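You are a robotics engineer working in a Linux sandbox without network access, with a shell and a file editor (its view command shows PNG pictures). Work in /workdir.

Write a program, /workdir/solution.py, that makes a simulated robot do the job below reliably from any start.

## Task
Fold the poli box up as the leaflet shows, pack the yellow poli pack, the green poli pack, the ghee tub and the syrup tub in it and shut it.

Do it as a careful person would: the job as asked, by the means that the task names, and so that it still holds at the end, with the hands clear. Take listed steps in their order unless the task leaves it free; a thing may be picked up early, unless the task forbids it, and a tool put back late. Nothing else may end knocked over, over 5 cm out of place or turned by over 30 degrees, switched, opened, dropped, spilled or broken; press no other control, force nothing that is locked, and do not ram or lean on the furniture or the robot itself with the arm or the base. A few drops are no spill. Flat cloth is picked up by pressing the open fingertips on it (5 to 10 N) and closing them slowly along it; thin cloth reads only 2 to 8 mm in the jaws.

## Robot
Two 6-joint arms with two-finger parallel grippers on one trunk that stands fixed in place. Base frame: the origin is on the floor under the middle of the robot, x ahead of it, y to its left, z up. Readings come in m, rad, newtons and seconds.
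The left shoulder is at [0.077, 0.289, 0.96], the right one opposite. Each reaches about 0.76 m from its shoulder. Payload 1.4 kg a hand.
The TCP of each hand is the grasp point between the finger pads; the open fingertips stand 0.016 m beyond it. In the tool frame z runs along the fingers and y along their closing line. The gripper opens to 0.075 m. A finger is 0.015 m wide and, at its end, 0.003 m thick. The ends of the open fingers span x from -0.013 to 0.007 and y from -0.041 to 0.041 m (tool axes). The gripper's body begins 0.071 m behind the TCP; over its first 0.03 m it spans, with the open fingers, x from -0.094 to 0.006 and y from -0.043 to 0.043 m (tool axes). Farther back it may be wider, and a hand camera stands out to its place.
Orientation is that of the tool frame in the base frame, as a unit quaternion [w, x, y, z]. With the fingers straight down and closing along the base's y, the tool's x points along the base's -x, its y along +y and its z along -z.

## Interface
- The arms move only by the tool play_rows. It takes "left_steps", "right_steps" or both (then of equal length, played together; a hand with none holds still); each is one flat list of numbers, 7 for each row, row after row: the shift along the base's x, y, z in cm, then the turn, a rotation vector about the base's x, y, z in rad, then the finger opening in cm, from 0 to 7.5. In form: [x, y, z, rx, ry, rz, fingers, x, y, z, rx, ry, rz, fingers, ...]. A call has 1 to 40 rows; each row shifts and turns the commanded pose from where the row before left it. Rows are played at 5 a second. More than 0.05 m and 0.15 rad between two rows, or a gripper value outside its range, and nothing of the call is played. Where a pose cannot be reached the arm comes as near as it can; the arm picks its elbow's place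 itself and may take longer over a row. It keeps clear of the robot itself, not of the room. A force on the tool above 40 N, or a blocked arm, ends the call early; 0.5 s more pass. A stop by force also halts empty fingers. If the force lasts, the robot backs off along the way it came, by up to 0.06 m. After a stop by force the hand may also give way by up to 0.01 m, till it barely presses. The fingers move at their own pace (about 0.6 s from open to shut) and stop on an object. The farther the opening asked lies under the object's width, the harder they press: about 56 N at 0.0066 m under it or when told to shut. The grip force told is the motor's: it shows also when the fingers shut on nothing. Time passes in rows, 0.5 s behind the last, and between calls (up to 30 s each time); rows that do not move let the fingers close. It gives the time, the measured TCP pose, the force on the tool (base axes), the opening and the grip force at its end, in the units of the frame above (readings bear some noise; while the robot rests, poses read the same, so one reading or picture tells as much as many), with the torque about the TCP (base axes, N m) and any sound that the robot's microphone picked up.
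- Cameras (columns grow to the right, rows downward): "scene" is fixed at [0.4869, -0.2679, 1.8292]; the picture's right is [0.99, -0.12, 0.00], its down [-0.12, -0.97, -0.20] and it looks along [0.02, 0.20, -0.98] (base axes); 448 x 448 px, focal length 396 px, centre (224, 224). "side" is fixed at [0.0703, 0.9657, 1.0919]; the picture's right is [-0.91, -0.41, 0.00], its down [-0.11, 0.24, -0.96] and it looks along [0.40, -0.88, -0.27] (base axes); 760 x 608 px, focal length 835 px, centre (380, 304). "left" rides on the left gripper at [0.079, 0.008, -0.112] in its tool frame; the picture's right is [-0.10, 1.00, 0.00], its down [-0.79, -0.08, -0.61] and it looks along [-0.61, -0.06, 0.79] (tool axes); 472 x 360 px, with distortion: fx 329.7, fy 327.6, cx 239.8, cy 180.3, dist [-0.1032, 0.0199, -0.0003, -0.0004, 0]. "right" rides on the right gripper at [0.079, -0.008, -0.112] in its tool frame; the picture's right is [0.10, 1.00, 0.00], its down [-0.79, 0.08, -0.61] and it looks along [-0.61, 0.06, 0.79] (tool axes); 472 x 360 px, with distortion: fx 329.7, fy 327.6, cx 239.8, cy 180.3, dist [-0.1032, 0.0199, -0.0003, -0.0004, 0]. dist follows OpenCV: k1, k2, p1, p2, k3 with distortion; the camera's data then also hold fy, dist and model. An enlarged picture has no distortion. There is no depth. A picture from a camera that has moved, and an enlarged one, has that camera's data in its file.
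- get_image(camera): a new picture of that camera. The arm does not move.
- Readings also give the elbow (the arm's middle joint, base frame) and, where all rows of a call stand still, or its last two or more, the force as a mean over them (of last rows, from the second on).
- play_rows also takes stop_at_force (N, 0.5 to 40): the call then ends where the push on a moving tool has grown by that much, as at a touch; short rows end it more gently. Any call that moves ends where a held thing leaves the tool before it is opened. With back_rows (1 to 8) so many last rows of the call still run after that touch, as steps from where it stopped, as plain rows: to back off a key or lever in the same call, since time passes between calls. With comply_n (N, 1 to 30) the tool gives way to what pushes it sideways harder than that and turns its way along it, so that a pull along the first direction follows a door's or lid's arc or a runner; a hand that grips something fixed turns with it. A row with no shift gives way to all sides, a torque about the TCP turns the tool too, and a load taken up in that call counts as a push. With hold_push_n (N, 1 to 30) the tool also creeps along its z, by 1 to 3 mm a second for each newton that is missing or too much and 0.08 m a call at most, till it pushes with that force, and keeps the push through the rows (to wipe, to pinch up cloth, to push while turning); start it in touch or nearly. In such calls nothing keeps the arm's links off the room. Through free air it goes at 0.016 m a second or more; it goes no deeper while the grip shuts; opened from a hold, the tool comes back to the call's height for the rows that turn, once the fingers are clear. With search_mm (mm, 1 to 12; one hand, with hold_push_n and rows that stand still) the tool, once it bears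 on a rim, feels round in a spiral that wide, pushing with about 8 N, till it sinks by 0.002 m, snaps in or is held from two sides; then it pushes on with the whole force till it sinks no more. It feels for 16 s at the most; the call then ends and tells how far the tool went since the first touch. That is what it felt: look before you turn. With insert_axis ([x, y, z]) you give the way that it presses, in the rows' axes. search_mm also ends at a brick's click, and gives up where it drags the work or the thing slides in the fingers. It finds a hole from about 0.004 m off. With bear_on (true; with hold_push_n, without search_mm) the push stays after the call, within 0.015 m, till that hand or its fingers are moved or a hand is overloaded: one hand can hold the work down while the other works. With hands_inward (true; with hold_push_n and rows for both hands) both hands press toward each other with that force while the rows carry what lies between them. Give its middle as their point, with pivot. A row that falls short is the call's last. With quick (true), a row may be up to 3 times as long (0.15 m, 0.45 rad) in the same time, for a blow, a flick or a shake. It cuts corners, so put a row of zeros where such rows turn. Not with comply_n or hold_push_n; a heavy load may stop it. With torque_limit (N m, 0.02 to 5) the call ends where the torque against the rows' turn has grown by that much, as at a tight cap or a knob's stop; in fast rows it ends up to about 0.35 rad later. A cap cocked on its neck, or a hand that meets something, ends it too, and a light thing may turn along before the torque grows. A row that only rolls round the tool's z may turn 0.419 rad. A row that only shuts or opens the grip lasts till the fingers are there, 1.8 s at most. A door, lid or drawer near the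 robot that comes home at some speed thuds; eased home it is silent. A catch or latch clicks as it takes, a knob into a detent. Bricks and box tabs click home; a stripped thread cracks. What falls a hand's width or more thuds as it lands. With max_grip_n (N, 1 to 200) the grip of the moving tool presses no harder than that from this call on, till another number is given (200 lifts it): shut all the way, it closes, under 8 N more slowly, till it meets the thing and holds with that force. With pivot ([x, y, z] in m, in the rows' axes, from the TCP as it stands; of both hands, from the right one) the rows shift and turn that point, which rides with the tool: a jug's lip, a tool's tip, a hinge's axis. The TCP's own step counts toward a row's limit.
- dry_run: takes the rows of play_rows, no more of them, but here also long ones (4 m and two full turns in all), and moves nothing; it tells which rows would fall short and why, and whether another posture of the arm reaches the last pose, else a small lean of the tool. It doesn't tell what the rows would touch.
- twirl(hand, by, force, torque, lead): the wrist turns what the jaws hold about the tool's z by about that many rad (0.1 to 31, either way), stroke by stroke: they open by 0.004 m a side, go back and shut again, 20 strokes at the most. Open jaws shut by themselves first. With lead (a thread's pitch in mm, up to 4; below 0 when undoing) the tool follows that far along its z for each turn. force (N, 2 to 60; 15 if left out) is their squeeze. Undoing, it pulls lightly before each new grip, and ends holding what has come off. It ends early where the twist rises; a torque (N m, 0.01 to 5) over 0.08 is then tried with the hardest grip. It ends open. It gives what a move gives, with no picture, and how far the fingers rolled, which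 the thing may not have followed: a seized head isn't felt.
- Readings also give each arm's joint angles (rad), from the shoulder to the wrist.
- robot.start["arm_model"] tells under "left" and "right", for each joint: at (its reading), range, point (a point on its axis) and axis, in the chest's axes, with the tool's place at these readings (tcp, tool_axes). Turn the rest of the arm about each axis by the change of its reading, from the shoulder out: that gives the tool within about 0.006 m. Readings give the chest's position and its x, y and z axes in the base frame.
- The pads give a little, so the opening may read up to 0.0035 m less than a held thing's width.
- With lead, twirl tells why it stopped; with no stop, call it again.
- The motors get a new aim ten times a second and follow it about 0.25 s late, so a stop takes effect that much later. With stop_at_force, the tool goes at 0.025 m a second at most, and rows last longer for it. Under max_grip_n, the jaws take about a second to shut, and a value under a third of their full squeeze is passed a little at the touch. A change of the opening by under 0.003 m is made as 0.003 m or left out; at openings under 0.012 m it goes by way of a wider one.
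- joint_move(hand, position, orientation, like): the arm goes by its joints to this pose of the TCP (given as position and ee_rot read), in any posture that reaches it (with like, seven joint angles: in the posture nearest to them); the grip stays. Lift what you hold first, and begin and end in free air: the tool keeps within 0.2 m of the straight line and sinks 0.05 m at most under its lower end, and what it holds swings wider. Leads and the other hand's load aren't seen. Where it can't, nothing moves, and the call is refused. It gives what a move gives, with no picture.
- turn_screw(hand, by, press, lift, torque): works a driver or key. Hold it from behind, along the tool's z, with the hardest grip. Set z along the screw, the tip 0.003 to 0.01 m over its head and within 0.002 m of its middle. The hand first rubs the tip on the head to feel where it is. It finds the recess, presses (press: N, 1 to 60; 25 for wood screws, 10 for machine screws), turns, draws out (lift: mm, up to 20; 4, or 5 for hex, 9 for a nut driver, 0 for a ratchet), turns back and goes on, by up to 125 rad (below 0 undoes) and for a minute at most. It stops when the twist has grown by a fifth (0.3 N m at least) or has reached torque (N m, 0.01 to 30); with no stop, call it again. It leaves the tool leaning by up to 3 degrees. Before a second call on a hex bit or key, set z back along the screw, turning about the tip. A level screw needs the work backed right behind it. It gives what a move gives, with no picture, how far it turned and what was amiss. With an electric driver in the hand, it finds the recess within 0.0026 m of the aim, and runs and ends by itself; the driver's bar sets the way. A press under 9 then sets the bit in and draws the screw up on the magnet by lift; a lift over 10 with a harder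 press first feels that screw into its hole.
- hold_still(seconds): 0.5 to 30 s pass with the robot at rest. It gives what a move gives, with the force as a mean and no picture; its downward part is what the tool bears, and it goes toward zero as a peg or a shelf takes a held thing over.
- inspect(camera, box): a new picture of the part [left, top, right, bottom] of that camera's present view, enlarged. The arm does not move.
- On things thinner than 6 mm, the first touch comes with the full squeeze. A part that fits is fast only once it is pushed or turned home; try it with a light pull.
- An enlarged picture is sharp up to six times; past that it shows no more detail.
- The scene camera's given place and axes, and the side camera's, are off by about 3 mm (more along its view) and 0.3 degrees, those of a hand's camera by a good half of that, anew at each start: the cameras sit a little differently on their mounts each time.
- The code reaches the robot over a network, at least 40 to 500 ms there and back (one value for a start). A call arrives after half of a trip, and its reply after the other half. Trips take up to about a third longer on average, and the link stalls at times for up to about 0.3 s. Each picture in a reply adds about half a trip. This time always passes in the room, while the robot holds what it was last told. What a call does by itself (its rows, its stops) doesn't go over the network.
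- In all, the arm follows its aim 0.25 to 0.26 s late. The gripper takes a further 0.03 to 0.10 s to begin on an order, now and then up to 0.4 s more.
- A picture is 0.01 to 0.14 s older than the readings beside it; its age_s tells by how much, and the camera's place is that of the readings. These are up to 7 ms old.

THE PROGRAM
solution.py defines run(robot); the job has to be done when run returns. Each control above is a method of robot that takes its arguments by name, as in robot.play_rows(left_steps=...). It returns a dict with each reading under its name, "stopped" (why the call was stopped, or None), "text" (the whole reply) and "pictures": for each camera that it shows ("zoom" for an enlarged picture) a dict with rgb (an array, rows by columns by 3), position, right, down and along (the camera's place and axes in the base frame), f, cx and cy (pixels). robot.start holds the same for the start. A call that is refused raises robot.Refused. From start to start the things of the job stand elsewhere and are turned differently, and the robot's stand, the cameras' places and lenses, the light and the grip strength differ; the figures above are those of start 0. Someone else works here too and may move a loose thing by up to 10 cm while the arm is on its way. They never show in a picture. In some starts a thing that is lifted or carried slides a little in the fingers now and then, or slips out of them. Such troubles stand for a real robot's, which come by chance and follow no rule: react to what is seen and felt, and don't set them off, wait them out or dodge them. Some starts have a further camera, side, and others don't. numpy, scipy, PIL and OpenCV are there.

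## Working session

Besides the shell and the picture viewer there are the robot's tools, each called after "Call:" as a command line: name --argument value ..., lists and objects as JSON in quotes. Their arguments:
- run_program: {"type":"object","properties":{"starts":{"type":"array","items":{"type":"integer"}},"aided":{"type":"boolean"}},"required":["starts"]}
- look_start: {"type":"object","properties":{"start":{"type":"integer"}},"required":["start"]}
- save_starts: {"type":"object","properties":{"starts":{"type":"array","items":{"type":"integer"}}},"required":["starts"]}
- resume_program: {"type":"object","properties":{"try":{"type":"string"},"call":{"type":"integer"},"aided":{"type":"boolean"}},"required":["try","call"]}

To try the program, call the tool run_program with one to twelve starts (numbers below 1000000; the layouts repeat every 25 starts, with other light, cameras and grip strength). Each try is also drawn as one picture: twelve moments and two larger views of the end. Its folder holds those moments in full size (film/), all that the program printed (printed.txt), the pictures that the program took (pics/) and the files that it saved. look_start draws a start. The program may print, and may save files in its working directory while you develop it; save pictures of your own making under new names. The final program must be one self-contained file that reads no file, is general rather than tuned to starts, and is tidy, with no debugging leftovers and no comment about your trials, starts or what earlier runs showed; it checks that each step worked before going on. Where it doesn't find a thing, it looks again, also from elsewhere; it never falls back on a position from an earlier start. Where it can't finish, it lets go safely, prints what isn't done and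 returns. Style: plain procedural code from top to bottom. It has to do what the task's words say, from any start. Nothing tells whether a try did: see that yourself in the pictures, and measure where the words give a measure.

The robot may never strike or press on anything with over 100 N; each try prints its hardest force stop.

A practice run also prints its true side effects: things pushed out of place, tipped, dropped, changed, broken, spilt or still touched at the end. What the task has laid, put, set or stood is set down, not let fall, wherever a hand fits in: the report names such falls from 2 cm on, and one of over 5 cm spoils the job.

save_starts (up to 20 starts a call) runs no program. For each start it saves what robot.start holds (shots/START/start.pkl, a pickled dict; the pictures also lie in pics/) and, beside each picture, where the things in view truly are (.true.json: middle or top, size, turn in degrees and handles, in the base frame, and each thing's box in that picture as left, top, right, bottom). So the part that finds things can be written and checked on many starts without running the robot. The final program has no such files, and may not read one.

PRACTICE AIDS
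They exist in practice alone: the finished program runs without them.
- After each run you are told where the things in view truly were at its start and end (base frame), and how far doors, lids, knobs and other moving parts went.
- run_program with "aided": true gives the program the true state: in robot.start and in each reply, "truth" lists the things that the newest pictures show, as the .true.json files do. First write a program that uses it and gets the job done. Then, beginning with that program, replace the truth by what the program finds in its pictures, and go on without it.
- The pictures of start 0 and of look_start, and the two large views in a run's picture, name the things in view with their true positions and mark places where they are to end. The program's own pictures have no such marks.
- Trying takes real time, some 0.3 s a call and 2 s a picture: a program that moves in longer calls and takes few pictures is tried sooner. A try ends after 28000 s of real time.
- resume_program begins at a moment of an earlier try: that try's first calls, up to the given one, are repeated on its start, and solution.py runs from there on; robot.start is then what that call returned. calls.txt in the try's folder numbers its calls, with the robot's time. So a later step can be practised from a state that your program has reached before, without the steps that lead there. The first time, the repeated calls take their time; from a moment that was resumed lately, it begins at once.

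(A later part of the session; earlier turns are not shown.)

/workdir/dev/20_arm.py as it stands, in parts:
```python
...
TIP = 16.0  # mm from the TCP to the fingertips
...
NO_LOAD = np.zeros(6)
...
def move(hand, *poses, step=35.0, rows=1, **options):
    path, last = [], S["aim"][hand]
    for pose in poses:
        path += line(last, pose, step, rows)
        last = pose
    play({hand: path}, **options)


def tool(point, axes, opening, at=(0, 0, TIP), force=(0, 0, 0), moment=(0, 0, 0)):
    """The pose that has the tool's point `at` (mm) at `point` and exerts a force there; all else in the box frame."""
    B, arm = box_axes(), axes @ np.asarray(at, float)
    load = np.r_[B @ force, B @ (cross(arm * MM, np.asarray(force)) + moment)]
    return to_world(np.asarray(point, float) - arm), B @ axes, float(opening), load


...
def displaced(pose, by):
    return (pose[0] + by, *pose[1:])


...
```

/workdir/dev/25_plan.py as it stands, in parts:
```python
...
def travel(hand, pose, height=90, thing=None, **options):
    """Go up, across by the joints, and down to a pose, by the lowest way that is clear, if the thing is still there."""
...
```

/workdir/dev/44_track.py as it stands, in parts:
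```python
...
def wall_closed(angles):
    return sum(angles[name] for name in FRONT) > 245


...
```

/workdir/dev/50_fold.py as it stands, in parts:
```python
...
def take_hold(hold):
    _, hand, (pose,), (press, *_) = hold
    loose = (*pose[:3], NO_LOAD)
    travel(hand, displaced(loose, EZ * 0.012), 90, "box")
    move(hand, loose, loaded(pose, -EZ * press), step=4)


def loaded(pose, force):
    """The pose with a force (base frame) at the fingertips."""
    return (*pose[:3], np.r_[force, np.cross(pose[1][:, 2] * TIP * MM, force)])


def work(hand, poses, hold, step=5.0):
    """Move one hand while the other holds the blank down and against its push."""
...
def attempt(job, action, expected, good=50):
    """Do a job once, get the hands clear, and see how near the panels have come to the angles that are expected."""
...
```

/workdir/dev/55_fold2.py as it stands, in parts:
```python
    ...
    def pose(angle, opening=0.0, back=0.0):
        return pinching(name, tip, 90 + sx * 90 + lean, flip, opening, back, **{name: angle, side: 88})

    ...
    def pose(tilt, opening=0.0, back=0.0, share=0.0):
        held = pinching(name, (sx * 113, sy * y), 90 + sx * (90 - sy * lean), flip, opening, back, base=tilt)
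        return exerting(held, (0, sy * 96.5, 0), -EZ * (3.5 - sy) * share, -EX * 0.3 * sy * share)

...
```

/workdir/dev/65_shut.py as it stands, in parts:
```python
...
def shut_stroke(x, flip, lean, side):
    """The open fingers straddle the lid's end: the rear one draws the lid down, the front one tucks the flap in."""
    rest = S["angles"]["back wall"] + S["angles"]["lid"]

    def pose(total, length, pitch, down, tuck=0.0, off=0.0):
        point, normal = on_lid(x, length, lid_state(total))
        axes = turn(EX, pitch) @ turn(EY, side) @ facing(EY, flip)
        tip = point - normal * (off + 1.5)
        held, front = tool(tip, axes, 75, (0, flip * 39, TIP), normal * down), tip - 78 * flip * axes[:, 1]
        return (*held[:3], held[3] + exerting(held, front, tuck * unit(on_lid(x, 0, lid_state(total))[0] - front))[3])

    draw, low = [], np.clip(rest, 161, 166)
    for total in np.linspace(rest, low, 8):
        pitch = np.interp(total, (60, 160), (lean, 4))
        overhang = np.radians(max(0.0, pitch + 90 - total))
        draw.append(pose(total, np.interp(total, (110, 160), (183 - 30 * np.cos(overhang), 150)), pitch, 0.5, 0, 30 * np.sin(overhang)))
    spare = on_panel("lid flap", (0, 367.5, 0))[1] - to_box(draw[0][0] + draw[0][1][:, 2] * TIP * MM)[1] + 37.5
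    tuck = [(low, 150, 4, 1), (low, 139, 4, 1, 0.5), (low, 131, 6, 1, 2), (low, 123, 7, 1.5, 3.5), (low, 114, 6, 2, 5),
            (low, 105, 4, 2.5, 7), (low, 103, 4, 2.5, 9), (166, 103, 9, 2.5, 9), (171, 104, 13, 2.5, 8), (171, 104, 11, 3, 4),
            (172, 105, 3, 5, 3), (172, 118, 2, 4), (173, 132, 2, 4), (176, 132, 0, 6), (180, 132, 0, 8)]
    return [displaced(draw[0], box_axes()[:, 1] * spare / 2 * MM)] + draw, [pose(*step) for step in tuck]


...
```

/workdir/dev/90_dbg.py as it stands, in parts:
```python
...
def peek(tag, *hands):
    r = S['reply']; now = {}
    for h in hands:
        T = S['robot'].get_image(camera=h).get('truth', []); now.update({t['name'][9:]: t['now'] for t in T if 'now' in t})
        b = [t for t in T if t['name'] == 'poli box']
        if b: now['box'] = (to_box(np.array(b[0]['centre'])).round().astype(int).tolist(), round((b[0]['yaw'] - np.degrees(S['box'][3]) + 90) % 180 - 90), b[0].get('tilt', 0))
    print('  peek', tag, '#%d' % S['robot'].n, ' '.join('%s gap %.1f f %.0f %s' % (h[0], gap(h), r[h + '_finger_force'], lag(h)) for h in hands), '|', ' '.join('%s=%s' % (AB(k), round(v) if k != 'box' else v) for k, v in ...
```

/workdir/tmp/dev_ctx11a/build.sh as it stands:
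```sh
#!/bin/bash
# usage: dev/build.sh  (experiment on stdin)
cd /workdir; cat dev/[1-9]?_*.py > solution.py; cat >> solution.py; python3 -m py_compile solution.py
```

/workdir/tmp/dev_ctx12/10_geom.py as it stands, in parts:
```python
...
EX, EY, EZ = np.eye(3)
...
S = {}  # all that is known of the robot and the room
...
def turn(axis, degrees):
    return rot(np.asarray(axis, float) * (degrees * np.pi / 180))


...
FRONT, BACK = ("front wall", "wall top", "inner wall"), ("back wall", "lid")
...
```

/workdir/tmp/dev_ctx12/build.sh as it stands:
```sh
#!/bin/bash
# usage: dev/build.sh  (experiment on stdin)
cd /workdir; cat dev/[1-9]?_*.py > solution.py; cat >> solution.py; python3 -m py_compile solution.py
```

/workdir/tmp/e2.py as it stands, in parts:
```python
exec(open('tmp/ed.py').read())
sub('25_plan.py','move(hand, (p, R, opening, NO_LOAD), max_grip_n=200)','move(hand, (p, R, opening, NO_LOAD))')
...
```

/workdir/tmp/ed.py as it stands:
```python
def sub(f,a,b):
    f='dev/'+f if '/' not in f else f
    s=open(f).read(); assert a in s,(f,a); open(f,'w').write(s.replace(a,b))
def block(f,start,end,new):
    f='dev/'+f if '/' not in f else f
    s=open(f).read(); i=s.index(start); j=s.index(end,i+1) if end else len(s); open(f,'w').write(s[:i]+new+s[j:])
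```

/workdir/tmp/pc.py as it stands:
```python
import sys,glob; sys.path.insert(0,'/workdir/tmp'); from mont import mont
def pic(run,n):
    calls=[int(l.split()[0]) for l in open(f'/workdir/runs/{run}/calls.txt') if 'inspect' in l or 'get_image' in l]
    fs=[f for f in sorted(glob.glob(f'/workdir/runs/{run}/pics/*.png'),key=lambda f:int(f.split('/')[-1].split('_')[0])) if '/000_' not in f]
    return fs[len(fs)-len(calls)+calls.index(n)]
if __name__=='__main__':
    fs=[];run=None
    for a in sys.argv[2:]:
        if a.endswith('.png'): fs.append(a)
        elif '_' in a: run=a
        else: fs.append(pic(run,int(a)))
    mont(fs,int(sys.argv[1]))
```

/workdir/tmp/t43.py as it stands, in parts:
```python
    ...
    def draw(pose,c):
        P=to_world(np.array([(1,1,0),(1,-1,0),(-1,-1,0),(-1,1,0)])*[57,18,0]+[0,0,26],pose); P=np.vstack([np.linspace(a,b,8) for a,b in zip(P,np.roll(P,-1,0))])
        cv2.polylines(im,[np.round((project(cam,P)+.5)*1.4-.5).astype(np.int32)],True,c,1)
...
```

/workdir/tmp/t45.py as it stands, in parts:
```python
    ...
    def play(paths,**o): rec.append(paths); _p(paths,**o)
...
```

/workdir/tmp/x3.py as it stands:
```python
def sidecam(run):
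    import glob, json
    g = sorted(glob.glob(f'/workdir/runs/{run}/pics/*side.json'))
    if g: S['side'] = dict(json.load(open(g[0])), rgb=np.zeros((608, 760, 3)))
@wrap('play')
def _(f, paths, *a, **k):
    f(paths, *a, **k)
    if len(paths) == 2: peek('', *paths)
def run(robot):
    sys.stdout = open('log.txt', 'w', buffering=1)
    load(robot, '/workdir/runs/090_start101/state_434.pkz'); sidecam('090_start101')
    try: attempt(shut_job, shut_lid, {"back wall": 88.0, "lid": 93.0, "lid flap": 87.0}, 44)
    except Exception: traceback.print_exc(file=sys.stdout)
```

Call:
resume_program --try "090_start101" --call 434 --aided true

```text
start 101: the program ran to its end; ended at 1739 s after 113 calls; force stops 0; side effects: poli tray was pushed out of place; picture: runs/096_start101/film.png
truly, at the start (base frame, m): poli box middle [0.407, 0.157, 0.741], turned 7.0 degrees; poli pack middle [0.328, -0.183, 0.757], turned 98.0 degrees; poli box inside top [0.407, 0.159, 0.743], turned 7.0 degrees; poli pack middle [0.407, -0.172, 0.757], turned 98.0 degrees; ghee tub middle [0.498, -0.205, 0.759], turned 98.0 degrees; syrup tub middle [0.485, -0.116, 0.759], turned 98.0 degrees; order tray middle [0.412, -0.171, 0.746], turned 98.0 degrees; poli box left side middle [0.292, 0.143, 0.741], turned to 0.0 degrees (shut 90.0, open 0.0); poli box left front ear middle [0.308, 0.021, 0.741], turned to -0.0 degrees (shut 90.0, open 0.0); poli box left back ear middle [0.277, 0.262, 0.741], turned to 0.0 degrees (shut 90.0, open 0.0); poli box inner wall middle [0.429, -0.016, 0.741], turned to 0.0 degrees (shut 90.0, open 0.0); poli box front wall middle [0.422, 0.038, 0.741], turned to -0.0 degrees (shut 90.0, open 0.0); poli box wall top middle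 [0.426, 0.01, 0.741], turned to -0.0 degrees (shut 90.0, open 0.0); poli box back wall middle [0.392, 0.277, 0.741], turned to -0.0 degrees (shut 90.0, open 0.0); poli box right side middle [0.522, 0.172, 0.741], turned to 0.0 degrees (shut 90.0, open 0.0); poli box right front ear middle [0.537, 0.05, 0.741], turned to -0.0 degrees (shut 90.0, open 0.0)
truly, at the end (base frame, m): poli pack middle [0.458, -0.065, 0.756], turned 137.0 degrees; poli box inside top [0.502, -0.037, 0.743], turned 43.0 degrees; poli pack middle [0.498, -0.026, 0.756], turned 133.0 degrees; ghee tub middle [0.509, 0.031, 0.758], turned 132.0 degrees; syrup tub middle [0.559, -0.022, 0.758], turned 132.0 degrees
truly, parts that move: poli box left side turns from 90 (shut) to 0 (open) degrees: 0 at the start, 0 to 89.8 on the way, 89.8 at the end; poli box left front ear turns from 90 (shut) to 0 (open) degrees: -0 at the start, -0 to -0 on the way, -0 at the end; poli box left back ear turns from 90 (shut) to 0 (open) degrees: 0 at the start, 0 to 90.1 on the way, 89.4 at the end; poli box inner wall turns from 90 (shut) to 0 (open) degrees: 0 at the start, 0 to 89.8 on the way, 89.8 at the end; poli box front wall turns from 90 (shut) to 0 (open) degrees: -0 at the start, -0 to 89.4 on the way, 89.4 at the end; poli box wall top turns from 90 (shut) to 0 (open) degrees: -0 at the start, -0 to 89.6 on the way, 89.4 at the end; poli box back wall turns from 90 (shut) to 0 (open) degrees: -0 at the start, -0 to 90.5 on the way, 87.5 at the end; poli box right side turns from 90 (shut) to 0 (open) degrees: 0 at the start, 0 to 89.6 on the way, 89.6 at the end
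```

```bash
cd /workdir; tmp/P runs/096*/log.txt | head -60
```

```text
shut_lid BW=88 L=93 LF=87
 slide box [451, -16, 35] -> [471, -16, 45]
 see box #444 q0.96 d[2, -1, 0] err[-1, 0, 0] 
 ready [473, -16, 45] merit 38 r c10 [0, 123, 197] t21 r3 l c4 [0, 103, 38] t26 r90 cpu 7
 peek #454 r lag [-1 0 -1] +0d F [ 1 -1 0] l lag [0 1 0] +1d F [-3 4 0] | LF=46 BW=90 L=72 B=([1, 0, 1], 0, 0)
 peek #457 r lag [-1 0 -5] -0d F [ 9 -4 3] l lag [1 0 0] +0d F [-2 2 0] | LF=46 BW=90 L=75 B=([1, 0, 1], 0, 0)
 peek #460 r lag [-1 2 -3] -0d F [ 7 -2 2] l lag [ 0 -1 0] -0d F [ 1 -3 0] | BW=90 LF=60 L=75 B=([1, 0, 1], 0, 0)
 peek #463 r lag [-1 2 -1] -0d F [ 1 3 -1] l lag [-1 -1 0] -0d F [ 0 -3 0] | BW=90 LF=75 L=75 B=([1, 0, 1], 0, 0)
 peek #466 r lag [-1 2 -3] +0d F [ 0 4 -1] l lag [-1 0 -1] +0d F [ 0 -3 1] | BW=90 LF=93 L=75 B=([1, 0, 1], 0, 0)
 peek #469 r lag [-1 2 -2] +1d F [-4 8 -2] l lag [-1 0 0] +0d F [ 0 -5 1] | BW=90 LF=110 L=74 B=([1, 0, 1], 0, 0)
 peek #472 r lag [-1 1 0] +0d F [ 1 8 -2] l lag [-2 1 -1] +0d F [ 0 -7 1] | BW=90 LF=111 L=74 B=([1, 0, 1], 0, 0)
 peek #475 r lag [-2 1 1] -0d F [-2 9 -2] l lag [-2 2 -1] +1d F [-1 -7 1] | BW=90 LF=112 L=78 B=([1, 0, 1], 0, 0)
 peek #478 r lag [-1 2 2] -0d F [ 7 4 -1] l lag [-2 1 -2] +0d F [-1 -6 1] | BW=90 LF=111 L=82 B=([1, 0, 1], 0, 0)
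 peek #481 r lag [-2 3 0] +2d F [ 3 4 -2] l lag [-1 -1 -1] +0d F [-2 -1 1] | BW=90 LF=111 L=82 B=([1, 0, 1], 0, 0)
 peek #484 r lag [-1 9 11] +3d F [-2 5 -8] l lag [ 0 3 -1] +1d F [-1 -1 0] | BW=86 LF=111 L=80 B=([1, 0, 1], 0, 0)
 peek #487 r lag [-3 15 9] +4d F [ 3 -2 -8] l lag [-1 3 -1] +1d F [-1 2 0] | BW=90 LF=111 L=75 B=([1, 0, 1], 0, 0)
 peek #490 r lag [ 0 27 7] +5d F [ 3 -5 -9] l lag [-1 3 -1] +1d F [-1 1 0] | BW=90 LF=111 L=77 B=([3, -3, 1], 1, 0)
 peek #493 r lag [ 0 28 12] +6d F [ 9 -6 -10] l lag [-1 3 -1] +1d F [-1 1 0] | BW=90 LF=110 L=76 B=([3, -3, 1], 1, 0)
 peek #496 r lag [ 1 31 16] +9d F [ 4 -2 -14] l lag [-1 2 -1] +1d F [-1 1 0] | BW=86 LF=110 L=83 B=([3, -3, 1], 1, 0)
 peek #499 r lag [-1 -4 -4] -1d F [-3 1 0] l lag [-1 2 -1] +1d F [-1 1 0] | BW=87 LF=90 L=88 B=([3, -4, 1], 1, 0)
 peek #502 r lag [-2 3 -6] +0d F [ 0 -1 1] l lag [-1 1 -1] +0d F [-1 2 0] | BW=87 LF=90 L=88 B=([3, -4, 1], 1, 0)
 peek #505 r lag [-2 15 -4] +3d F [ 2 -2 2] l lag [ 0 -3 1] -1d F [-1 0 0] | BW=87 LF=90 L=88 B=([3, -4, 1], 1, 0)
 peek #508 r lag [-5 17 -5] +3d F [ 2 -1 2] l lag [ 2 -10 2] -2d F [ 0 -1 1] | BW=87 L=88 LF=90 B=([3, -12, 1], 0, 0)
 peek #511 r lag [-5 21 -6] +3d F [-3 1 1] l lag [ 4 -17 4] -4d F [-1 -1 1] | BW=87 L=88 LF=90 B=([4, -20, 1], -1, 0)
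 peek #514 r lag [-6 26 -7] +3d F [-2 0 1] l lag [ 7 -31 10] -7d F [ 1 -2 1] | L=88 BW=87 LF=90 B=([6, -32, 1], -1, 0)
 peek #517 r lag [-4 29 -5] +3d F [ 3 -1 1] l lag [ 9 -42 16] -10d F [ 0 -1 1] | L=88 BW=87 LF=90 B=([5, -37, 1], -2, 0)
 peek #520 r lag [ 3 20 3] +1d F [ 1 0 -1] l lag [ 12 -51 22] -12d F [-1 2 1] | L=88 BW=87 LF=90 B=([5, -37, 1], -2, 0)
 peek #523 r lag [ 2 17 2] +1d F [ 1 -1 -1] l lag [ 12 -51 22] -12d F [-1 2 1] | L=94 BW=88 LF=86 B=([5, -37, 1], -2, 0)
 peek #526 r lag [ 2 -12 -4] -4d F [ 1 -2 -1] l lag [ 5 -27 13] -6d F [-1 3 -1] | L=94 BW=88 LF=85 B=([5, -37, 1], -2, 0)
 peek #529 r lag [ -5 -12 -12] -2d F [0 0 0] l lag [ 2 -20 10] -4d F [ 0 2 -1] | L=94 BW=88 LF=85 B=([5, -37, 1], -2, 0)
 peek #532 r lag [ -3 -23 -4] -4d F [1 0 2] l lag [-3 1 2] +0d F [ 1 0 -1] | BW=88 L=94 LF=85 B=([5, -37, 1], -2, 0)
 peek #535 r lag [ 0 -10 5] -1d F [ 2 -1 0] l lag [-2 2 2] +0d F [ 1 0 -1] | BW=88 L=94 LF=85 B=([5, -37, 1], -2, 0)
 peek #538 r lag [-10 -5 -9] -1d F [ 5 -2 -1] l lag [-2 2 2] +0d F [ 1 0 -1] | BW=88 L=94 LF=85 B=([5, -37, 1], -2, 0)
 peek #541 r lag [-10 -4 0] -1d F [ 2 -1 -8] l lag [-1 0 2] -0d F [ 1 -1 -1] | BW=88 L=95 LF=85 B=([5, -37, 1], -2, 0)
 see box #546 q0.94 d[29, -23, -2] err[-1, 0, 0] BW=87 L=96 LF=87
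 see box #547 q0.94 d[0, 0, 0] err[-1, 0, 0] BW=87 L=96 LF=87
@547 done t=1728 real=157
```

View /workdir/tmp/a.png

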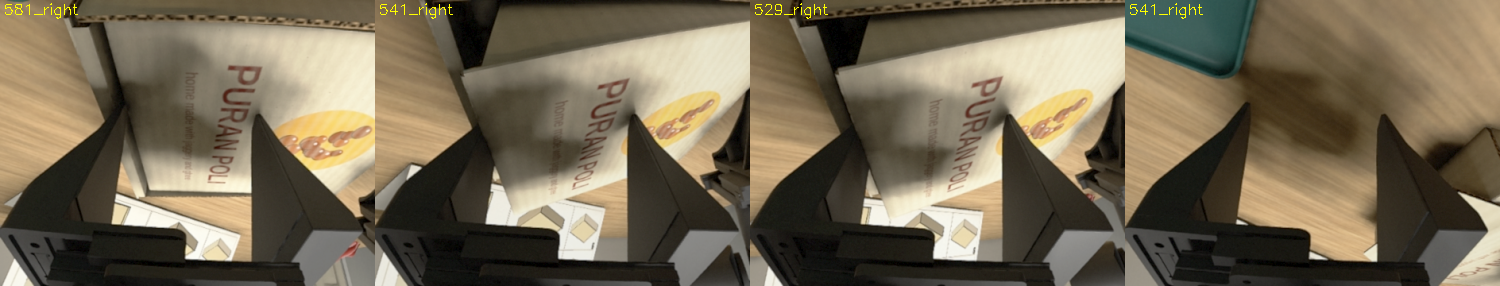

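```bash
cd /workdir; python3 - <<'E'
exec(open('tmp/ed.py').read())
f='dev/65_shut.py'
block(f,"    tuck = [(low, 150","    return [displaced(draw[0]",'''    tuck = [(low - 2, 150, 4, 1), (low, 139, 4, 1, 0.5), (low, 131, 6, 1, 2), (low, 123, 7, 1.5, 3.5), (low, 114, 6, 2, 5),
            (low, 105, 4, 2.5, 7), (low, 103, 4, 2.5, 9), (166, 103, 9, 2.5, 9), (171, 104, 13, 2.5, 8), (171, 104, 13, 2, 7),
            (171, 106, 17, 0, 3, 5), (170, 114, 16, 0, 0, 5), (170, 128, 10, 0, 0, 4), (172, 132, 2, 2), (176, 132, 0, 6), (180, 132, 0, 8)]
''')
sub(f,"np.linspace(rest, low, 8)","np.linspace(rest, max(rest, low - 4), 8)")
sub(f,"np.interp(total, (110, 160), (183","np.interp(total, (110, 157), (183")
sub(f,"(60, 160), (lean, 4))","(60, 157), (lean, 4))")
E
dev/build.sh < tmp/x3.py
```

```text
(no output)
```

Call:
resume_program --try "090_start101" --call 434 --aided true

```text
start 101: the program ran to its end; ended at 1697 s after 70 calls; force stops 0; side effects: poli tray was pushed out of place; picture: runs/097_start101/film.png
truly, at the start (base frame, m): poli box middle [0.407, 0.157, 0.741], turned 7.0 degrees; poli pack middle [0.328, -0.183, 0.757], turned 98.0 degrees; poli box inside top [0.407, 0.159, 0.743], turned 7.0 degrees; poli pack middle [0.407, -0.172, 0.757], turned 98.0 degrees; ghee tub middle [0.498, -0.205, 0.759], turned 98.0 degrees; syrup tub middle [0.485, -0.116, 0.759], turned 98.0 degrees; order tray middle [0.412, -0.171, 0.746], turned 98.0 degrees; poli box left side middle [0.292, 0.143, 0.741], turned to 0.0 degrees (shut 90.0, open 0.0); poli box left front ear middle [0.308, 0.021, 0.741], turned to -0.0 degrees (shut 90.0, open 0.0); poli box left back ear middle [0.277, 0.262, 0.741], turned to 0.0 degrees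 (shut 90.0, open 0.0); poli box inner wall middle [0.429, -0.016, 0.741], turned to 0.0 degrees (shut 90.0, open 0.0); poli box front wall middle [0.422, 0.038, 0.741], turned to -0.0 degrees (shut 90.0, open 0.0); poli box wall top middle [0.426, 0.01, 0.741], turned to -0.0 degrees (shut 90.0, open 0.0); poli box back wall middle [0.392, 0.277, 0.741], turned to -0.0 degrees (shut 90.0, open 0.0); poli box right side middle [0.522, 0.172, 0.741], turned to 0.0 degrees (shut 90.0, open 0.0); poli box right front ear middle [0.537, 0.05, 0.741], turned to -0.0 degrees (shut 90.0, open 0.0)
truly, at the end (base frame, m): poli pack middle [0.43, -0.043, 0.756], turned 138.0 degrees; poli box inside top [0.473, -0.014, 0.743], turned 45.0 degrees; poli pack middle [0.469, -0.004, 0.756], turned 135.0 degrees; ghee tub middle [0.478, 0.054, 0.758], turned 134.0 degrees; syrup tub middle [0.53, 0.003, 0.758], turned 134.0 degrees
truly, parts that move: poli box left side turns from 90 (shut) to 0 (open) degrees: 0 at the start, 0 to 89.8 on the way, 89.8 at the end; poli box left front ear turns from 90 (shut) to 0 (open) degrees: -0 at the start, -0 to -0 on the way, -0 at the end; poli box left back ear turns from 90 (shut) to 0 (open) degrees: 0 at the start, 0 to 90 on the way, 89.4 at the end; poli box inner wall turns from 90 (shut) to 0 (open) degrees: 0 at the start, 0 to 89.8 on the way, 89.8 at the end; poli box front wall turns from 90 (shut) to 0 (open) degrees: -0 at the start, -0 to 89.4 on the way, 89.4 at the end; poli box wall top turns from 90 (shut) to 0 (open) degrees: -0 at the start, -0 to 89.6 on the way, 89.4 at the end; poli box back wall turns from 90 (shut) to 0 (open) degrees: -0 at the start, -0 to 90.5 on the way, 87.5 at the end; poli box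 right side turns from 90 (shut) to 0 (open) degrees: 0 at the start, 0 to 89.6 on the way, 89.6 at the end
```

```bash
cd /workdir; tmp/P runs/097*/log.txt | head -40; tmp/L runs/090_start110/log.txt | grep -v 'hardest press' | sed -n '/== .*front/,$p' | cut -c1-190 | head -70
```

```text
shut_lid BW=88 L=93 LF=87
 slide box [451, -16, 35] -> [471, -16, 45]
 see box #444 q0.95 d[1, 0, -1] err[0, 0, 0] 
 ready [473, -15, 44] merit 37 r c10 [0, 131, 189] t20 r4 l c4 [0, 103, 38] t26 r90 cpu 8
 peek #454 r lag [-1 2 -3] +1d F [ 8 -4 2] l lag [1 0 2] +0d F [-2 2 -1] | LF=46 BW=90 L=70 B=([1, -1, 1], 0, 0)
 peek #457 r lag [-2 0 -5] -0d F [11 -5 3] l lag [ 1 -2 1] -0d F [-1 1 0] | LF=46 BW=90 L=74 B=([1, -1, 1], 0, 0)
 peek #460 r lag [-2 2 0] +0d F [ 7 -1 1] l lag [-1 -1 1] +0d F [-1 1 0] | BW=90 LF=62 L=73 B=([0, 0, 1], 0, 0)
 peek #463 r lag [-2 1 -4] -0d F [12 -1 3] l lag [-1 -1 0] +0d F [ 0 -1 0] | BW=90 LF=75 L=74 B=([0, 0, 1], 0, 0)
 peek #466 r lag [-2 3 -3] +0d F [9 1 1] l lag [-1 0 1] +0d F [-1 -3 0] | BW=90 LF=96 L=75 B=([0, 0, 1], 0, 0)
 peek #469 r lag [-1 2 -1] +0d F [10 4 0] l lag [-2 1 1] +0d F [-2 -3 0] | BW=90 LF=110 L=74 B=([1, -1, 1], 0, 0)
 peek #472 r lag [-1 1 0] -0d F [ 8 7 -1] l lag [-2 2 0] +1d F [-1 -7 0] | BW=90 LF=111 L=74 B=([1, -1, 1], 0, 0)
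 peek #475 r lag [-1 1 1] -1d F [ 7 6 -1] l lag [-1 3 0] +1d F [-1 -7 0] | BW=90 LF=112 L=78 B=([1, -1, 1], 0, 0)
 peek #478 r lag [-2 3 1] -0d F [ 9 5 -1] l lag [-2 2 0] +1d F [-1 -6 0] | BW=90 LF=112 L=83 B=([1, -1, 1], 0, 0)
 peek #481 r lag [-2 2 0] -0d F [ 5 6 -1] l lag [-1 1 0] +0d F [-1 -5 0] | BW=90 LF=111 L=83 B=([1, -1, 1], 0, 0)
 peek #484 r lag [-1 2 2] +0d F [0 4 0] l lag [0 0 1] +0d F [-2 -1 0] | BW=89 LF=112 L=83 B=([1, -1, 1], 0, 0)
 peek #487 r lag [4 1 1] -0d F [ 5 -1 1] l lag [0 2 1] +0d F [-1 1 0] | BW=86 LF=91 L=83 B=([1, -1, 1], 1, 0)
 peek #490 r lag [ 5 13 -1] +2d F [ 8 -4 2] l lag [-1 2 0] +0d F [-1 1 0] | BW=86 LF=91 L=83 B=([1, -1, 1], 1, 0)
 peek #493 r lag [ 2 7 -4] +0d F [10 -5 2] l lag [-1 2 0] +0d F [-1 2 0] | BW=87 LF=90 L=88 B=([1, -1, 1], 1, 0)
 peek #496 r lag [ -5 1 -10] -1d F [ 5 -3 -2] l lag [-2 2 0] +0d F [0 1 0] | BW=88 LF=86 L=94 B=([1, -1, 1], 1, 0)
 peek #499 r lag [-5 2 -2] -0d F [ 6 -3 -7] l lag [-1 0 1] +0d F [-1 2 0] | BW=88 LF=85 L=95 B=([1, -1, 1], 1, 0)
 see box #504 q0.94 d[0, 0, 0] err[-1, 0, -1] BW=87 L=96 LF=87
@504 done t=1696 real=103
== lock the front wall
pinch_and_turn FW=20
 ready [381, 98, -29] merit 52 l c1 [93, -65, 23] t35 r81 None
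 see box #233 q0.91 d[0, -12, 0] err[3, 4, 0] RS=76 FW=22
roll_wall FW=90 WT=90 IW=90
 slide box [381, 86, -30] -> [441, 86, 0]
 see box #243 q0.91 d[0, -2, -1] err[2, 4, 0] 
 ready [440, 84, 0] merit 64 r c1 [-20, -143, 71] t14 r26 l c5 [0, 55, 6] t21 r-6
 work lag [-2 -1 1] F [ -7 -6 -11]
 see box #256 q0.92 d[-4, 3, 0] err[3, 4, 0] RS=90 FW=50 WT=62 IW=55
roll_wall FW=90 WT=90 IW=90
 ready [436, 87, 0] merit 64 r c1 [-20, -86, 35] t11 r33 l c3 [0, 35, 6] t21 r40
 work lag [ 4 23 48] F [ 4 -2 -24]
setback: the front wall has not closed
 see tray #270 q0.91 d[0, 0, 0]
 see box #271 q0.95 d[0, -1, 0] err[3, 4, 0] FW=50 WT=61 IW=56
roll_wall FW=90 WT=90 IW=90
 ready [436, 86, 0] merit 64 r c1 [-20, -86, 36] t11 r33 l c3 [0, 35, 6] t21 r40
 work lag [ 2 23 47] F [ 7 0 -23]
setback: the front wall has not closed
 see tray #285 q0.91 d[0, 0, 0]
 see box #286 q0.95 d[-2, -4, 0] err[3, 4, 0] FW=51 WT=58 IW=57
roll_wall FW=90 WT=90 IW=90
 ready [434, 82, -1] merit 64 r c1 [-20, -86, 37] t12 r33 l c3 [0, 35, 6] t21 r40
 work lag [-1 -3 1] F [ 0 -3 -11]
setback: the front wall has not closed
 see tray #300 q0.90 d[0, 0, 0]
 see box #301 q0.95 d[-1, 0, 0] err[2, 4, 0] FW=29 WT=44 IW=64
roll_wall FW=90 WT=90 IW=90
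 ready [433, 82, -1] merit 62 r c1 [-20, -93, 47] t14 r32 l c3 [0, 35, 6] t21 r40
 work lag [-2 -7 1] F [ 6 2 -11]
setback: the front wall has not closed
 see tray #315 q0.89 d[0, 1, 0]
 see box #316 q0.97 d[0, 0, 0] err[2, 4, 0] LS=88 RS=86 FW=25 WT=48 IW=57
roll_wall FW=90 WT=90 IW=90
 ready [433, 82, -1] merit 61 r c3 [6, -95, 51] t17 r34 l c3 [0, 35, 6] t21 r40
 work lag [-9 -7 1] F [ -1 -4 -12]
setback: the front wall has not closed
 see tray #330 q0.90 d[0, -1, 0]
 see box #331 q0.94 d[0, 0, 0] err[2, 4, 0] FW=22 WT=52 IW=54
Stopped, as the front wall's tabs are not home - not done: lock the front wall, fold the lid, pack the goods, shut the box
 slide box [433, 82, -1] -> [433, 202, -1]
 see box #341 q0.96 d[-1, -3, -1] err[3, 5, 0] 
 slide tray [398, -349, 87] -> [398, -109, 97]
 see tray #351 q0.91 d[1, -10, -2]
END 351 real 995 LS=89 RS=87 LFE=91 RFE=82 LBE=91 RBE=90 FW=21 WT=52 IW=55
```

```bash
cd /workdir; sed -n 40,160p dev/55_fold2.py; sed -n '/^roll_wall/,/@256/p' runs/090_start110/log.txt | head -24 | cut -c1-220; grep -n "cal " runs/090_start110/log.txt | cut -c1-300
```

```text
    solids = panels() + panels(**{name: 60}) + panels(**{name: 120})
    return works, panels((name, PANELS[name][0])), holds_at(flat_places(), 8), solids


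def fold_ears():
    for name in handiest(EARS, 80, ear_job):
        attempt(lambda: ear_job(name), roll_and_hold, {name: 86.0})


def exerting(pose, point, force, moment=(0, 0, 0)):
    """The pose with a force at a point and a moment, given in the box frame."""
    B = box_axes()
    return (*pose[:3], np.r_[B @ force, cross(to_world(point) - pose[0], B @ force) + B @ moment])


def tilt_stroke(name, y, lean, flip, end):
    """The fingers take a side and tip the box on its back or its front, so that the table folds the wall there."""
    sx, sy = np.sign(PANELS[name][1][0]), np.sign(end)

    def pose(tilt, opening=0.0, back=0.0, share=0.0):
        held = pinching(name, (sx * 113, sy * y), 90 + sx * (90 - sy * lean), flip, opening, back, base=tilt)
        return exerting(held, (0, sy * 96.5, 0), -EZ * (3.5 - sy) * share, -EX * 0.3 * sy * share)

    return ([pose(0, 30, 50), pose(0, 30), pose(0)], [pose(a, share=1) for a in np.linspace(0, end, 11)[1:]],
            [pose(a, share=max(0.0, a / end * 2 - 1)) for a in np.linspace(end, 0, 11)[1:]], [pose(0, 30), pose(0, 30, 50)])


def tilt_job(wall, end):
    works = []
    for name in SIDES:
        for y in (-10, 25, 45, 65):
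            for flip in (-1, 1):
                for lean in (0, 12, 24, 35, 46, 58):
                    come, fold, back, go = strokes = tilt_stroke(name, y, lean, flip, end)
                    keys = come[:2] + fold[1::2] + back[4:5] + go
                    works += [(abs(lean - abs(end) / 2) / 8, hand, keys, strokes) for hand in HANDS]
    rest = {wall: springs_back_to(abs(end) - 5)}
    states = [{}, {}] + [{"base": a, wall: abs(a)} for a in np.r_[np.linspace(0, end, 6)[1:], end / 2]] + [rest, rest]
    return works, sweeping(states, SIDES), None, [], *states[2::2]


def wall_end(x, front, top, inner):
    """A point on the free edge of the inner wall, the wall's normal and the way out along it."""
    R, t = panel_frames({**S["angles"], "front wall": front, "wall top": top, "inner wall": inner})["inner wall"]
    return R @ [x, -198, 0] + t, R[:, 2], -R[:, 1]


def wall_roll_stroke(x, upright):
    """The inner finger takes the wall up and rolls it over, while the outer one comes down behind it and backs it up."""
    need = TORQUE * 180
    front, top, inner = (S["angles"][name] for name in ("front wall", "wall top", "inner wall"))

    def pose(front, top, inner, lever=np.inf, push=0.0, off=0.0):
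        total = front + top + inner
        axes = turn(EX, np.interp(total, (190, 255), (15, 0))) @ upright
        end, normal, out = wall_end(x, front, top, inner)
        margin = min(np.interp(total, (150, 190), (19, 11)), end[2] - 3)
        tip = end - margin * (out if total > 90 else EZ) - 1.5 * (normal if total > 90 else EY) - EY * off
        opening = max(0.0, (tip[1] + 96.5 + np.interp(total, (190, 230), (5, 0))) / abs(axes[1, 1]))
        force = normal * need / (lever - margin * (total > 90)) - out * push - EZ * np.interp(total, (205, 240), (0, 9))
        at = pad_corner(axes, np.sign(upright[1, 1]), opening + 3) - EZ * 1.5
        backing = max(0.0, (1.25 * need + np.cross(tip - [x, -96.5, 1.5], force)[0]) / 45) * (total > 190)
        pose = tool(tip, axes, opening, at, force)
        return (*pose[:3], pose[3] + tool(tip, axes, opening, at + axes.T @ ([x, -98, 46] - tip), EY * backing)[3])

    stroke = [pose(front, top, inner, off=14), pose(front, top, inner, push=2.5)]
    stroke += [pose(a, top + 7, inner + 6, 100, np.interp(a, (20, 60), (3, 1))) for a in np.linspace(front + 13, 90, 6)]
    stroke += [pose(90, a, inner + 11, 59, 2) for a in np.linspace(top + 15, 90, 6)]
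    return stroke + [pose(90, 90, a, 46.5) for a in np.linspace(inner + 24, 76, 6)]


def wall_job():
    works = []
    for x in (-20, 0, 20):
        for flip in (-1, 1):
            for lean in (-35, -22, -10, 0, 10, 22, 35):
                poses = wall_roll_stroke(x, turn(EY, lean) @ facing(EY, flip))
                works += [(abs(lean) / 3 + abs(x) / 20, hand, [poses[0], *poses[4::3]], poses) for hand in HANDS]
    places = [(abs(x) / 30 + max(0, y - 30) / 8, x, y) for x in (-50, -25, 0, 25, 50) for y in (10, 35, 55, 70)]
    return works, panels((*FRONT, "left front ear", "right front ear")), holds_at(places, 14), panels()


def seat_job():
    works = []
    for flip in (-1, 1):
        for lean in (-30, -15, 0, 15, 30):
            axes = turn(EX, lean) @ facing(EX, flip)
            poses = [tool((0, -92, z + abs(lean) / 12), axes, 70, force=-EZ * force) for z, force in ((72, 0), (52, 0), (51, 24))]
            works += [(abs(lean) / 2, hand, poses, poses) for hand in HANDS]
    return works, panels(FRONT)


def roll_wall(hand, stroke, hold):
    take_hold(hold)
    travel(hand, stroke[0], 70)
    work(hand, stroke[1:], hold)
    p, R, _, load = stroke[-1]
    for force in (40, 200, 200):
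        if gap(hand) > 11:
            play({hand: [(p, R, 0.0, load)] * 7}, max_grip_n=force)
    if not 6 < gap(hand) < 12:
        raise Setback("the front wall has not closed")
    move(hand, (p, R, 30.0, NO_LOAD), rows=4, max_grip_n=200)


def press_down(hand, poses, hold):
    travel(hand, poses[0], 80, "box")
    move(hand, *poses[1:], *poses[1::-1], step=5)


def fold_front():
    for _ in range(7):
        if sum(S["angles"][name] for name in FRONT) < 12:
            attempt(lambda: tilt_job("front wall", -55), pinch_and_turn, {"front wall": 20.0})
        elif not wall_closed(S["angles"]):
            attempt(wall_job, roll_wall, dict.fromkeys(FRONT, 90.0))
        else:
            attempt(seat_job, press_down, dict.fromkeys(FRONT, 90.0))
            if S["clicks"] >= 2:
                return
    raise Trouble("the front wall's tabs are not home")
roll_wall FW=90 WT=90 IW=90
  slide box [381, 86, -30] -> [441, 86, 0]
    see box #243 q0.91  d[0, -2, -1] err[2, 4, 0] 
  ready [440, 84, 0] merit 64 r c1 [-20, -143, 71] t14 r26 l c5 [0, 55, 6] t21 r-6 cpu 4
      work lag [-2 -1  1] F [ -7  -6 -11]
    see box #256 q0.92  d[-4, 3, 0] err[3, 4, 0] RS=90 FW=50 WT=62 IW=55
@256 done t=930 real=760
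roll_wall FW=90 WT=90 IW=90
  ready [436, 87, 0] merit 64 r c1 [-20, -86, 35] t11 r33 l c3 [0, 35, 6] t21 r40 cpu 0
      work lag [ 4 23 48] F [  4  -2 -24]
setback: the front wall has not closed
    see tray #270 q0.91  d[0, 0, 0]
    see box #271 q0.95  d[0, -1, 0] err[3, 4, 0] FW=50 WT=61 IW=56
@271 done t=982 real=804
roll_wall FW=90 WT=90 IW=90
  ready [436, 86, 0] merit 64 r c1 [-20, -86, 36] t11 r33 l c3 [0, 35, 6] t21 r40 cpu 0
      work lag [ 2 23 47] F [  7   0 -23]
setback: the front wall has not closed
    see tray #285 q0.91  d[0, 0, 0]
    see box #286 q0.95  d[-2, -4, 0] err[3, 4, 0] FW=51 WT=58 IW=57
@286 done t=1034 real=842
roll_wall FW=90 WT=90 IW=90
  ready [434, 82, -1] merit 64 r c1 [-20, -86, 37] t12 r33 l c3 [0, 35, 6] t21 r40 cpu 0
      work lag [-1 -3  1] F [  0  -3 -11]
3:cal True [1, 3, 1, 2, 1, 2, 2, 2, 2, 2, 2, 3, 2, 1, 4] [499, 255, -8] z 739.8
```

```bash
cd /workdir; python3 tmp/pc.py 3 090_start110 243 256 271; cat tmp/x1.py; grep -n "^@" runs/090_start110/log.txt | tail -14
```

```text
def roll_wall(hand, stroke, hold):
    take_hold(hold)
    travel(hand, stroke[0], 70)
    for a,b in ((1,8),(8,14),(14,17),(17,20)):
        work(hand, stroke[a:b], hold); peek(b,hand,hold[1])
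    p, R, _, load = stroke[-1]
    play({hand: [(p, R, 0.0, load)] * 7}, max_grip_n=40); peek('sq',hand,hold[1])
    play({hand: [(p, R, 0.0, load)] * 7}, max_grip_n=200); peek('sq2',hand,hold[1])
    move(hand, (p, R, 30.0, NO_LOAD), rows=4, max_grip_n=200); peek('open',hand,hold[1])
    move(hand, (p, R, 70.0, NO_LOAD), rows=4); peek('open',hand,hold[1])
def run(robot):
    sys.stdout = open('log.txt', 'w', buffering=1)
    load(robot, PATH)
    try: attempt(wall_job, roll_wall, dict.fromkeys(FRONT, 90.0))
    except Exception: traceback.print_exc(file=sys.stdout)
42:@127 stage fold up the sides t=494 real=428
47:@142 done t=549 real=469
53:@167 done t=633 real=530
57:@182 done t=685 real=562
63:@207 done t=767 real=624
67:@222 done t=818 real=667
68:@222 stage fold in the ears t=818 real=667
73:@233 done t=851 real=694
80:@256 done t=930 real=760
87:@271 done t=982 real=804
94:@286 done t=1034 real=842
101:@301 done t=1086 real=879
108:@316 done t=1139 real=917
115:@331 done t=1191 real=955
```

View /workdir/tmp/a.png

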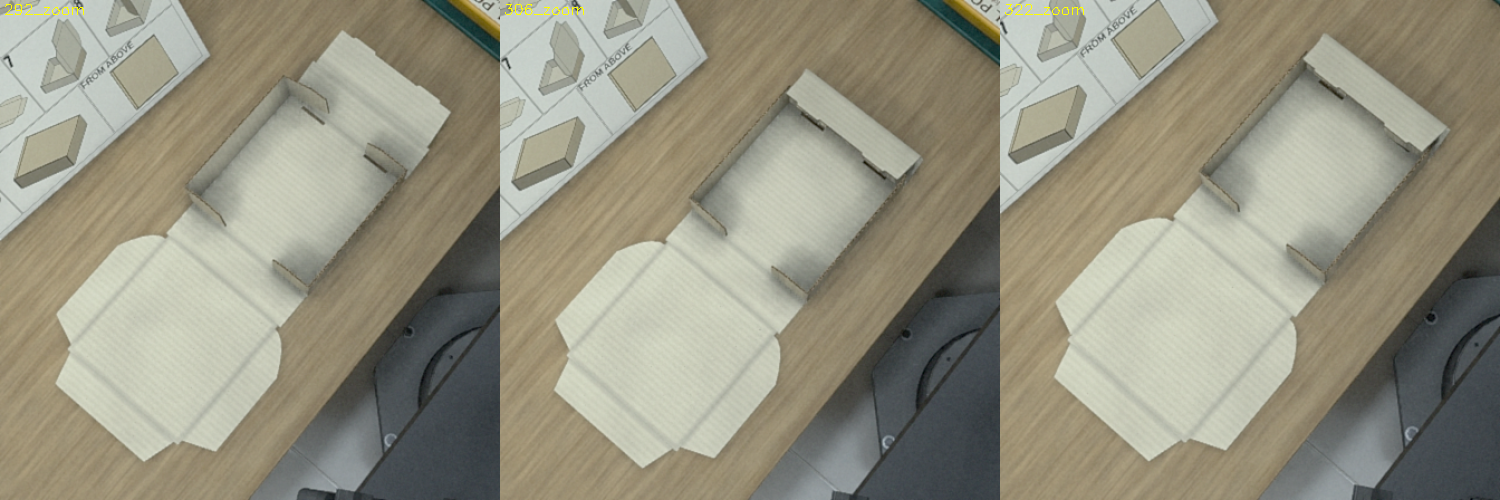

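```bash
cd /workdir; python3 - <<'E'
exec(open('tmp/ed.py').read())
f='dev/55_fold2.py'
block(f,"    stroke = [pose(front, top, inner, off=14)","    stroke += [pose(90, a, inner + 11",'''    def behind(angle, push, off=0.0):
        """If the wall is rolled already, the outer finger puts it upright."""
        axes, R = turn(EX, 15) @ upright, turn(EX, -angle)
        corner = R @ [x, -48, -1.5] + [0, -96.5 - off, 1.5]
        return tool(corner, axes, 70, (0, -35 * np.sign(upright[1, 1]), TIP - 10), R[:, 2] * push * need / 48)

    if front + top + inner > 100:
        stroke = [behind(front, 0, 14)] + [behind(front + (90 - front) * s, s) for s in np.linspace(0, 1, 6)]
        top, inner = min(top, 70), min(inner, 55)
        stroke.append(displaced(pose(90, top, inner), EZ * 0.01))
    else:
        stroke = [pose(front, top, inner, off=14), pose(front, top, inner, push=2.5)]
        stroke += [pose(a, top + 7, inner + 6, 100, np.interp(a, (20, 60), (3, 1))) for a in np.linspace(front + 13, 90, 6)]
''')
E
cat > tmp/x1.py <<'E'
def roll_wall(hand, stroke, hold):
    take_hold(hold)
    travel(hand, stroke[0], 70)
    for a,b in ((1,4),(4,7),(7,8),(8,11),(11,14),(14,17),(17,20)):
        work(hand, stroke[a:b], hold); peek(b,hand,hold[1])
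    p, R, _, load = stroke[-1]
    play({hand: [(p, R, 0.0, load)] * 7}, max_grip_n=40); peek('sq',hand,hold[1])
    if SINK:
        play({hand: [(p, R, 0.0, load)] * 3}, max_grip_n=12); peek('light',hand,hold[1])
        move(hand, loaded((p - EZ * 0.006, R, 0.0), -EZ * 22), step=3); peek('sink',hand,hold[1])
    move(hand, (p, R, 30.0, NO_LOAD), rows=4, max_grip_n=200); peek('open',hand,hold[1])
    move(hand, (p, R, 70.0, NO_LOAD), rows=4); peek('open',hand,hold[1])
def run(robot):
    sys.stdout = open('log.txt', 'w', buffering=1)
    load(robot, PATH)
    try:
        for _ in range(2):
            attempt(wall_job, roll_wall, dict.fromkeys(FRONT, 90.0))
            if wall_closed(S['angles']): break
    except Exception: traceback.print_exc(file=sys.stdout)
E
cat > tmp/PW <<'E'
#!/bin/bash
grep -v 'hardest press\|work lag' $1 | sed 's/ [LR]BE=[0-9]*//g; s/ \(BW\|L\|LF\|LLW\|RLW\)=[-0-9]*//g; s/  */ /g' | cut -c1-220
E
chmod +x tmp/PW; (cat tmp/x1.py; echo "PATH='/workdir/runs/090_start110/state_233.pkz'; SINK=False") | dev/build.sh; grep -n "def wall_closed" -A4 dev/*.py
```

```text
dev/44_track.py:78:def wall_closed(angles):
dev/44_track.py-79-    return sum(angles[name] for name in FRONT) > 245
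dev/44_track.py-80-
dev/44_track.py-81-
dev/44_track.py-82-def edge_probes(angles, cam, width):
```

Call:
resume_program --try "090_start110" --call 233 --aided true

```text
start 110: the program ran to its end; ended at 936 s after 50 calls; force stops 0; side effects: poli tray was pushed out of place; picture: runs/098_start110/film.png
truly, at the start (base frame, m): poli box middle [0.496, 0.251, 0.741], turned -8.0 degrees; poli pack middle [0.376, -0.034, 0.757], turned 7.0 degrees; poli box inside top [0.496, 0.252, 0.743], turned -8.0 degrees; poli pack middle [0.386, -0.113, 0.757], turned 7.0 degrees; ghee tub middle [0.352, -0.203, 0.759], turned 7.0 degrees; syrup tub middle [0.441, -0.192, 0.759], turned 7.0 degrees; order tray middle [0.386, -0.118, 0.746], turned 7.0 degrees; poli box left front ear middle [0.364, 0.146, 0.741], turned to -0.0 degrees (shut 90.0, open 0.0); poli box left side middle [0.382, 0.267, 0.741], turned to 0.0 degrees (shut 90.0, open 0.0); poli box front wall middle [0.478, 0.131, 0.741], turned to -0.0 degrees (shut 90.0, open 0.0); poli box wall top middle [0.474, 0.104, 0.741], turned to -0.0 degrees (shut 90.0, open 0.0); poli box inner wall middle [0.471, 0.077, 0.741], turned to 0.0 degrees (shut 90.0, open 0.0); poli box left back ear middle [0.399, 0.386, 0.741], turned to 0.0 degrees (shut 90.0, open 0.0); poli box right front ear middle [0.592, 0.113, 0.741], turned to -0.0 degrees (shut 90.0, open 0.0); poli box back wall middle [0.514, 0.37, 0.741], turned to -0.0 degrees (shut 90.0, open 0.0); washing basket middle [0.668, -0.365, 0.78], turned 180.0 degrees
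truly, at the end (base frame, m): poli box middle [0.438, 0.088, 0.741], turned 0.0 degrees; poli pack middle [0.397, -0.267, 0.757], turned -3.0 degrees; poli box inside top [0.438, 0.09, 0.743], turned 0.0 degrees; poli pack middle [0.394, -0.347, 0.757], turned -3.0 degrees; ghee tub middle [0.346, -0.43, 0.759], turned -3.0 degrees; syrup tub middle [0.436, -0.435, 0.759], turned -3.0 degrees
truly, parts that move: poli box left front ear turns from 90 (shut) to 0 (open) degrees: -0 at the start, -77.6 to 157.2 on the way, 89.6 at the end; poli box left side turns from 90 (shut) to 0 (open) degrees: 0 at the start, 0 to 160.5 on the way, 90.3 at the end; poli box front wall turns from 90 (shut) to 0 (open) degrees: -0 at the start, -3.6 to 91.3 on the way, 89.6 at the end; poli box wall top turns from 90 (shut) to 0 (open) degrees: -0 at the start, -0.2 to 97.7 on the way, 77.3 at the end; poli box inner wall turns from 90 (shut) to 0 (open) degrees: 0 at the start, 0 to 110.3 on the way, 101.7 at the end; poli box left back ear turns from 90 (shut) to 0 (open) degrees: 0 at the start, -77.5 to 158 on the way, 90.5 at the end; poli box right front ear turns from 90 (shut) to 0 (open) degrees: -0 at the start, -75.2 to 142.1 on the way, 89.6 at the end; poli box back wall turns from 90 (shut) to 0 (open) degrees: -0 at the start, -2.4 to 1.4 on the way, 0 at the end
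```

```bash
cd /workdir; tmp/PW runs/098*/log.txt | head -60
```

```text
roll_wall FW=90 WT=90 IW=90
 slide box [381, 86, -30] -> [441, 86, 0]
 see box #243 q0.90 d[0, -2, 0] err[3, 4, 0] 
 ready [441, 84, 0] merit 64 r c1 [-20, -143, 72] t14 r25 l c5 [0, 55, 6] t21 r-6 cpu 4
 peek 4 #251 r gap 0.0 f 44 lag [-2 3 5] +1d F [ 0 3 -2] l gap 0.0 f 43 lag [ 1 0 -2] +0d F [ -3 -1 -13] | IW=6 WT=7 FW=49 LFE=90 LS=90 RS=79 RFE=83 B=([-3, -4, 1], 0, 0)
 peek 7 #254 r gap 0.0 f 43 lag [-2 11 1] +2d F [-4 -1 -1] l gap 0.0 f 44 lag [ 1 -1 -2] +0d F [ -4 -1 -13] | IW=5 WT=6 FW=88 LFE=90 LS=90 RFE=89 RS=79 B=([-3, -4, 1], 0, 0)
 peek 8 #257 r gap 8.6 f 0 lag [-1 2 1] +0d F [-4 1 -3] l gap 0.0 f 43 lag [ 1 -1 -2] +0d F [ -4 -1 -13] | IW=7 WT=10 FW=91 LFE=93 LS=89 RFE=92 RS=79 B=([-3, -4, 1], 0, 0)
 peek 11 #260 r gap 31.7 f 0 lag [ 0 3 -2] +0d F [-7 -3 -7] l gap 0.0 f 44 lag [ 1 -1 -2] +0d F [ -3 0 -13] | IW=13 WT=53 FW=91 LFE=109 RFE=98 LS=89 RS=82 B=([-3, -4, 1], 0, 0)
 peek 14 #263 r gap 49.3 f 0 lag [-1 5 -3] +0d F [ 0 1 -4] l gap 0.0 f 44 lag [ 1 -1 -2] +0d F [ -3 -1 -13] | IW=10 WT=97 FW=90 LFE=92 RFE=91 LS=90 RS=90 B=([-3, -4, 1], 0, 0)
 peek 17 #266 r gap 35.6 f 2 lag [ -2 -9 -18] -3d F [-7 -8 -6] l gap 0.0 f 43 lag [ 2 0 -2] +0d F [ -3 3 -13] | FW=90 IW=58 WT=98 LFE=91 RFE=90 LS=90 RS=90 B=([-3, -4, 1], 0, 0)
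 >> 267 work/_/g/roll_wall ['stopped in row 6 (right hand): the held thing left the tool; the commanded pose is now the measured one']
 peek 20 #269 r gap 20.9 f 0 lag [0 0 0] +0d F [1 1 0] l gap 0.0 f 44 lag [0 0 0] +0d F [1 0 0] | FW=89 IW=104 WT=71 LFE=90 RFE=90 LS=90 RS=90 B=([-3, -4, 1], 0, 0)
 peek sq #272 r gap 8.6 f 36 lag [-1 -8 2] -2d F [ 0 -1 -11] l gap 0.0 f 43 lag [0 1 0] +0d F [1 0 0] | FW=90 IW=110 WT=70 LFE=90 RFE=90 LS=90 RS=90 B=([-3, -5, 1], 0, 0)
 peek open #275 r gap 30.2 f 0 lag [ -3 -10 1] -3d F [ 4 3 -1] l gap 0.0 f 43 lag [0 1 0] +0d F [1 0 0] | FW=90 IW=102 WT=76 LFE=90 RFE=90 LS=90 RS=90 B=([-3, -2, 1], 0, 0)
 peek open #278 r gap 69.8 f 0 lag [ 0 -5 1] -2d F [ 3 2 -1] l gap 0.0 f 43 lag [0 2 0] +1d F [1 0 0] | FW=90 IW=102 WT=77 LFE=90 RFE=90 LS=90 RS=90 B=([-3, 4, 1], 0, 0)
 see box #283 q0.93 d[0, 8, 0] err[3, 4, 0] RS=90 RFE=90 FW=90 WT=90 IW=90
@283 done t=936 real=478
```

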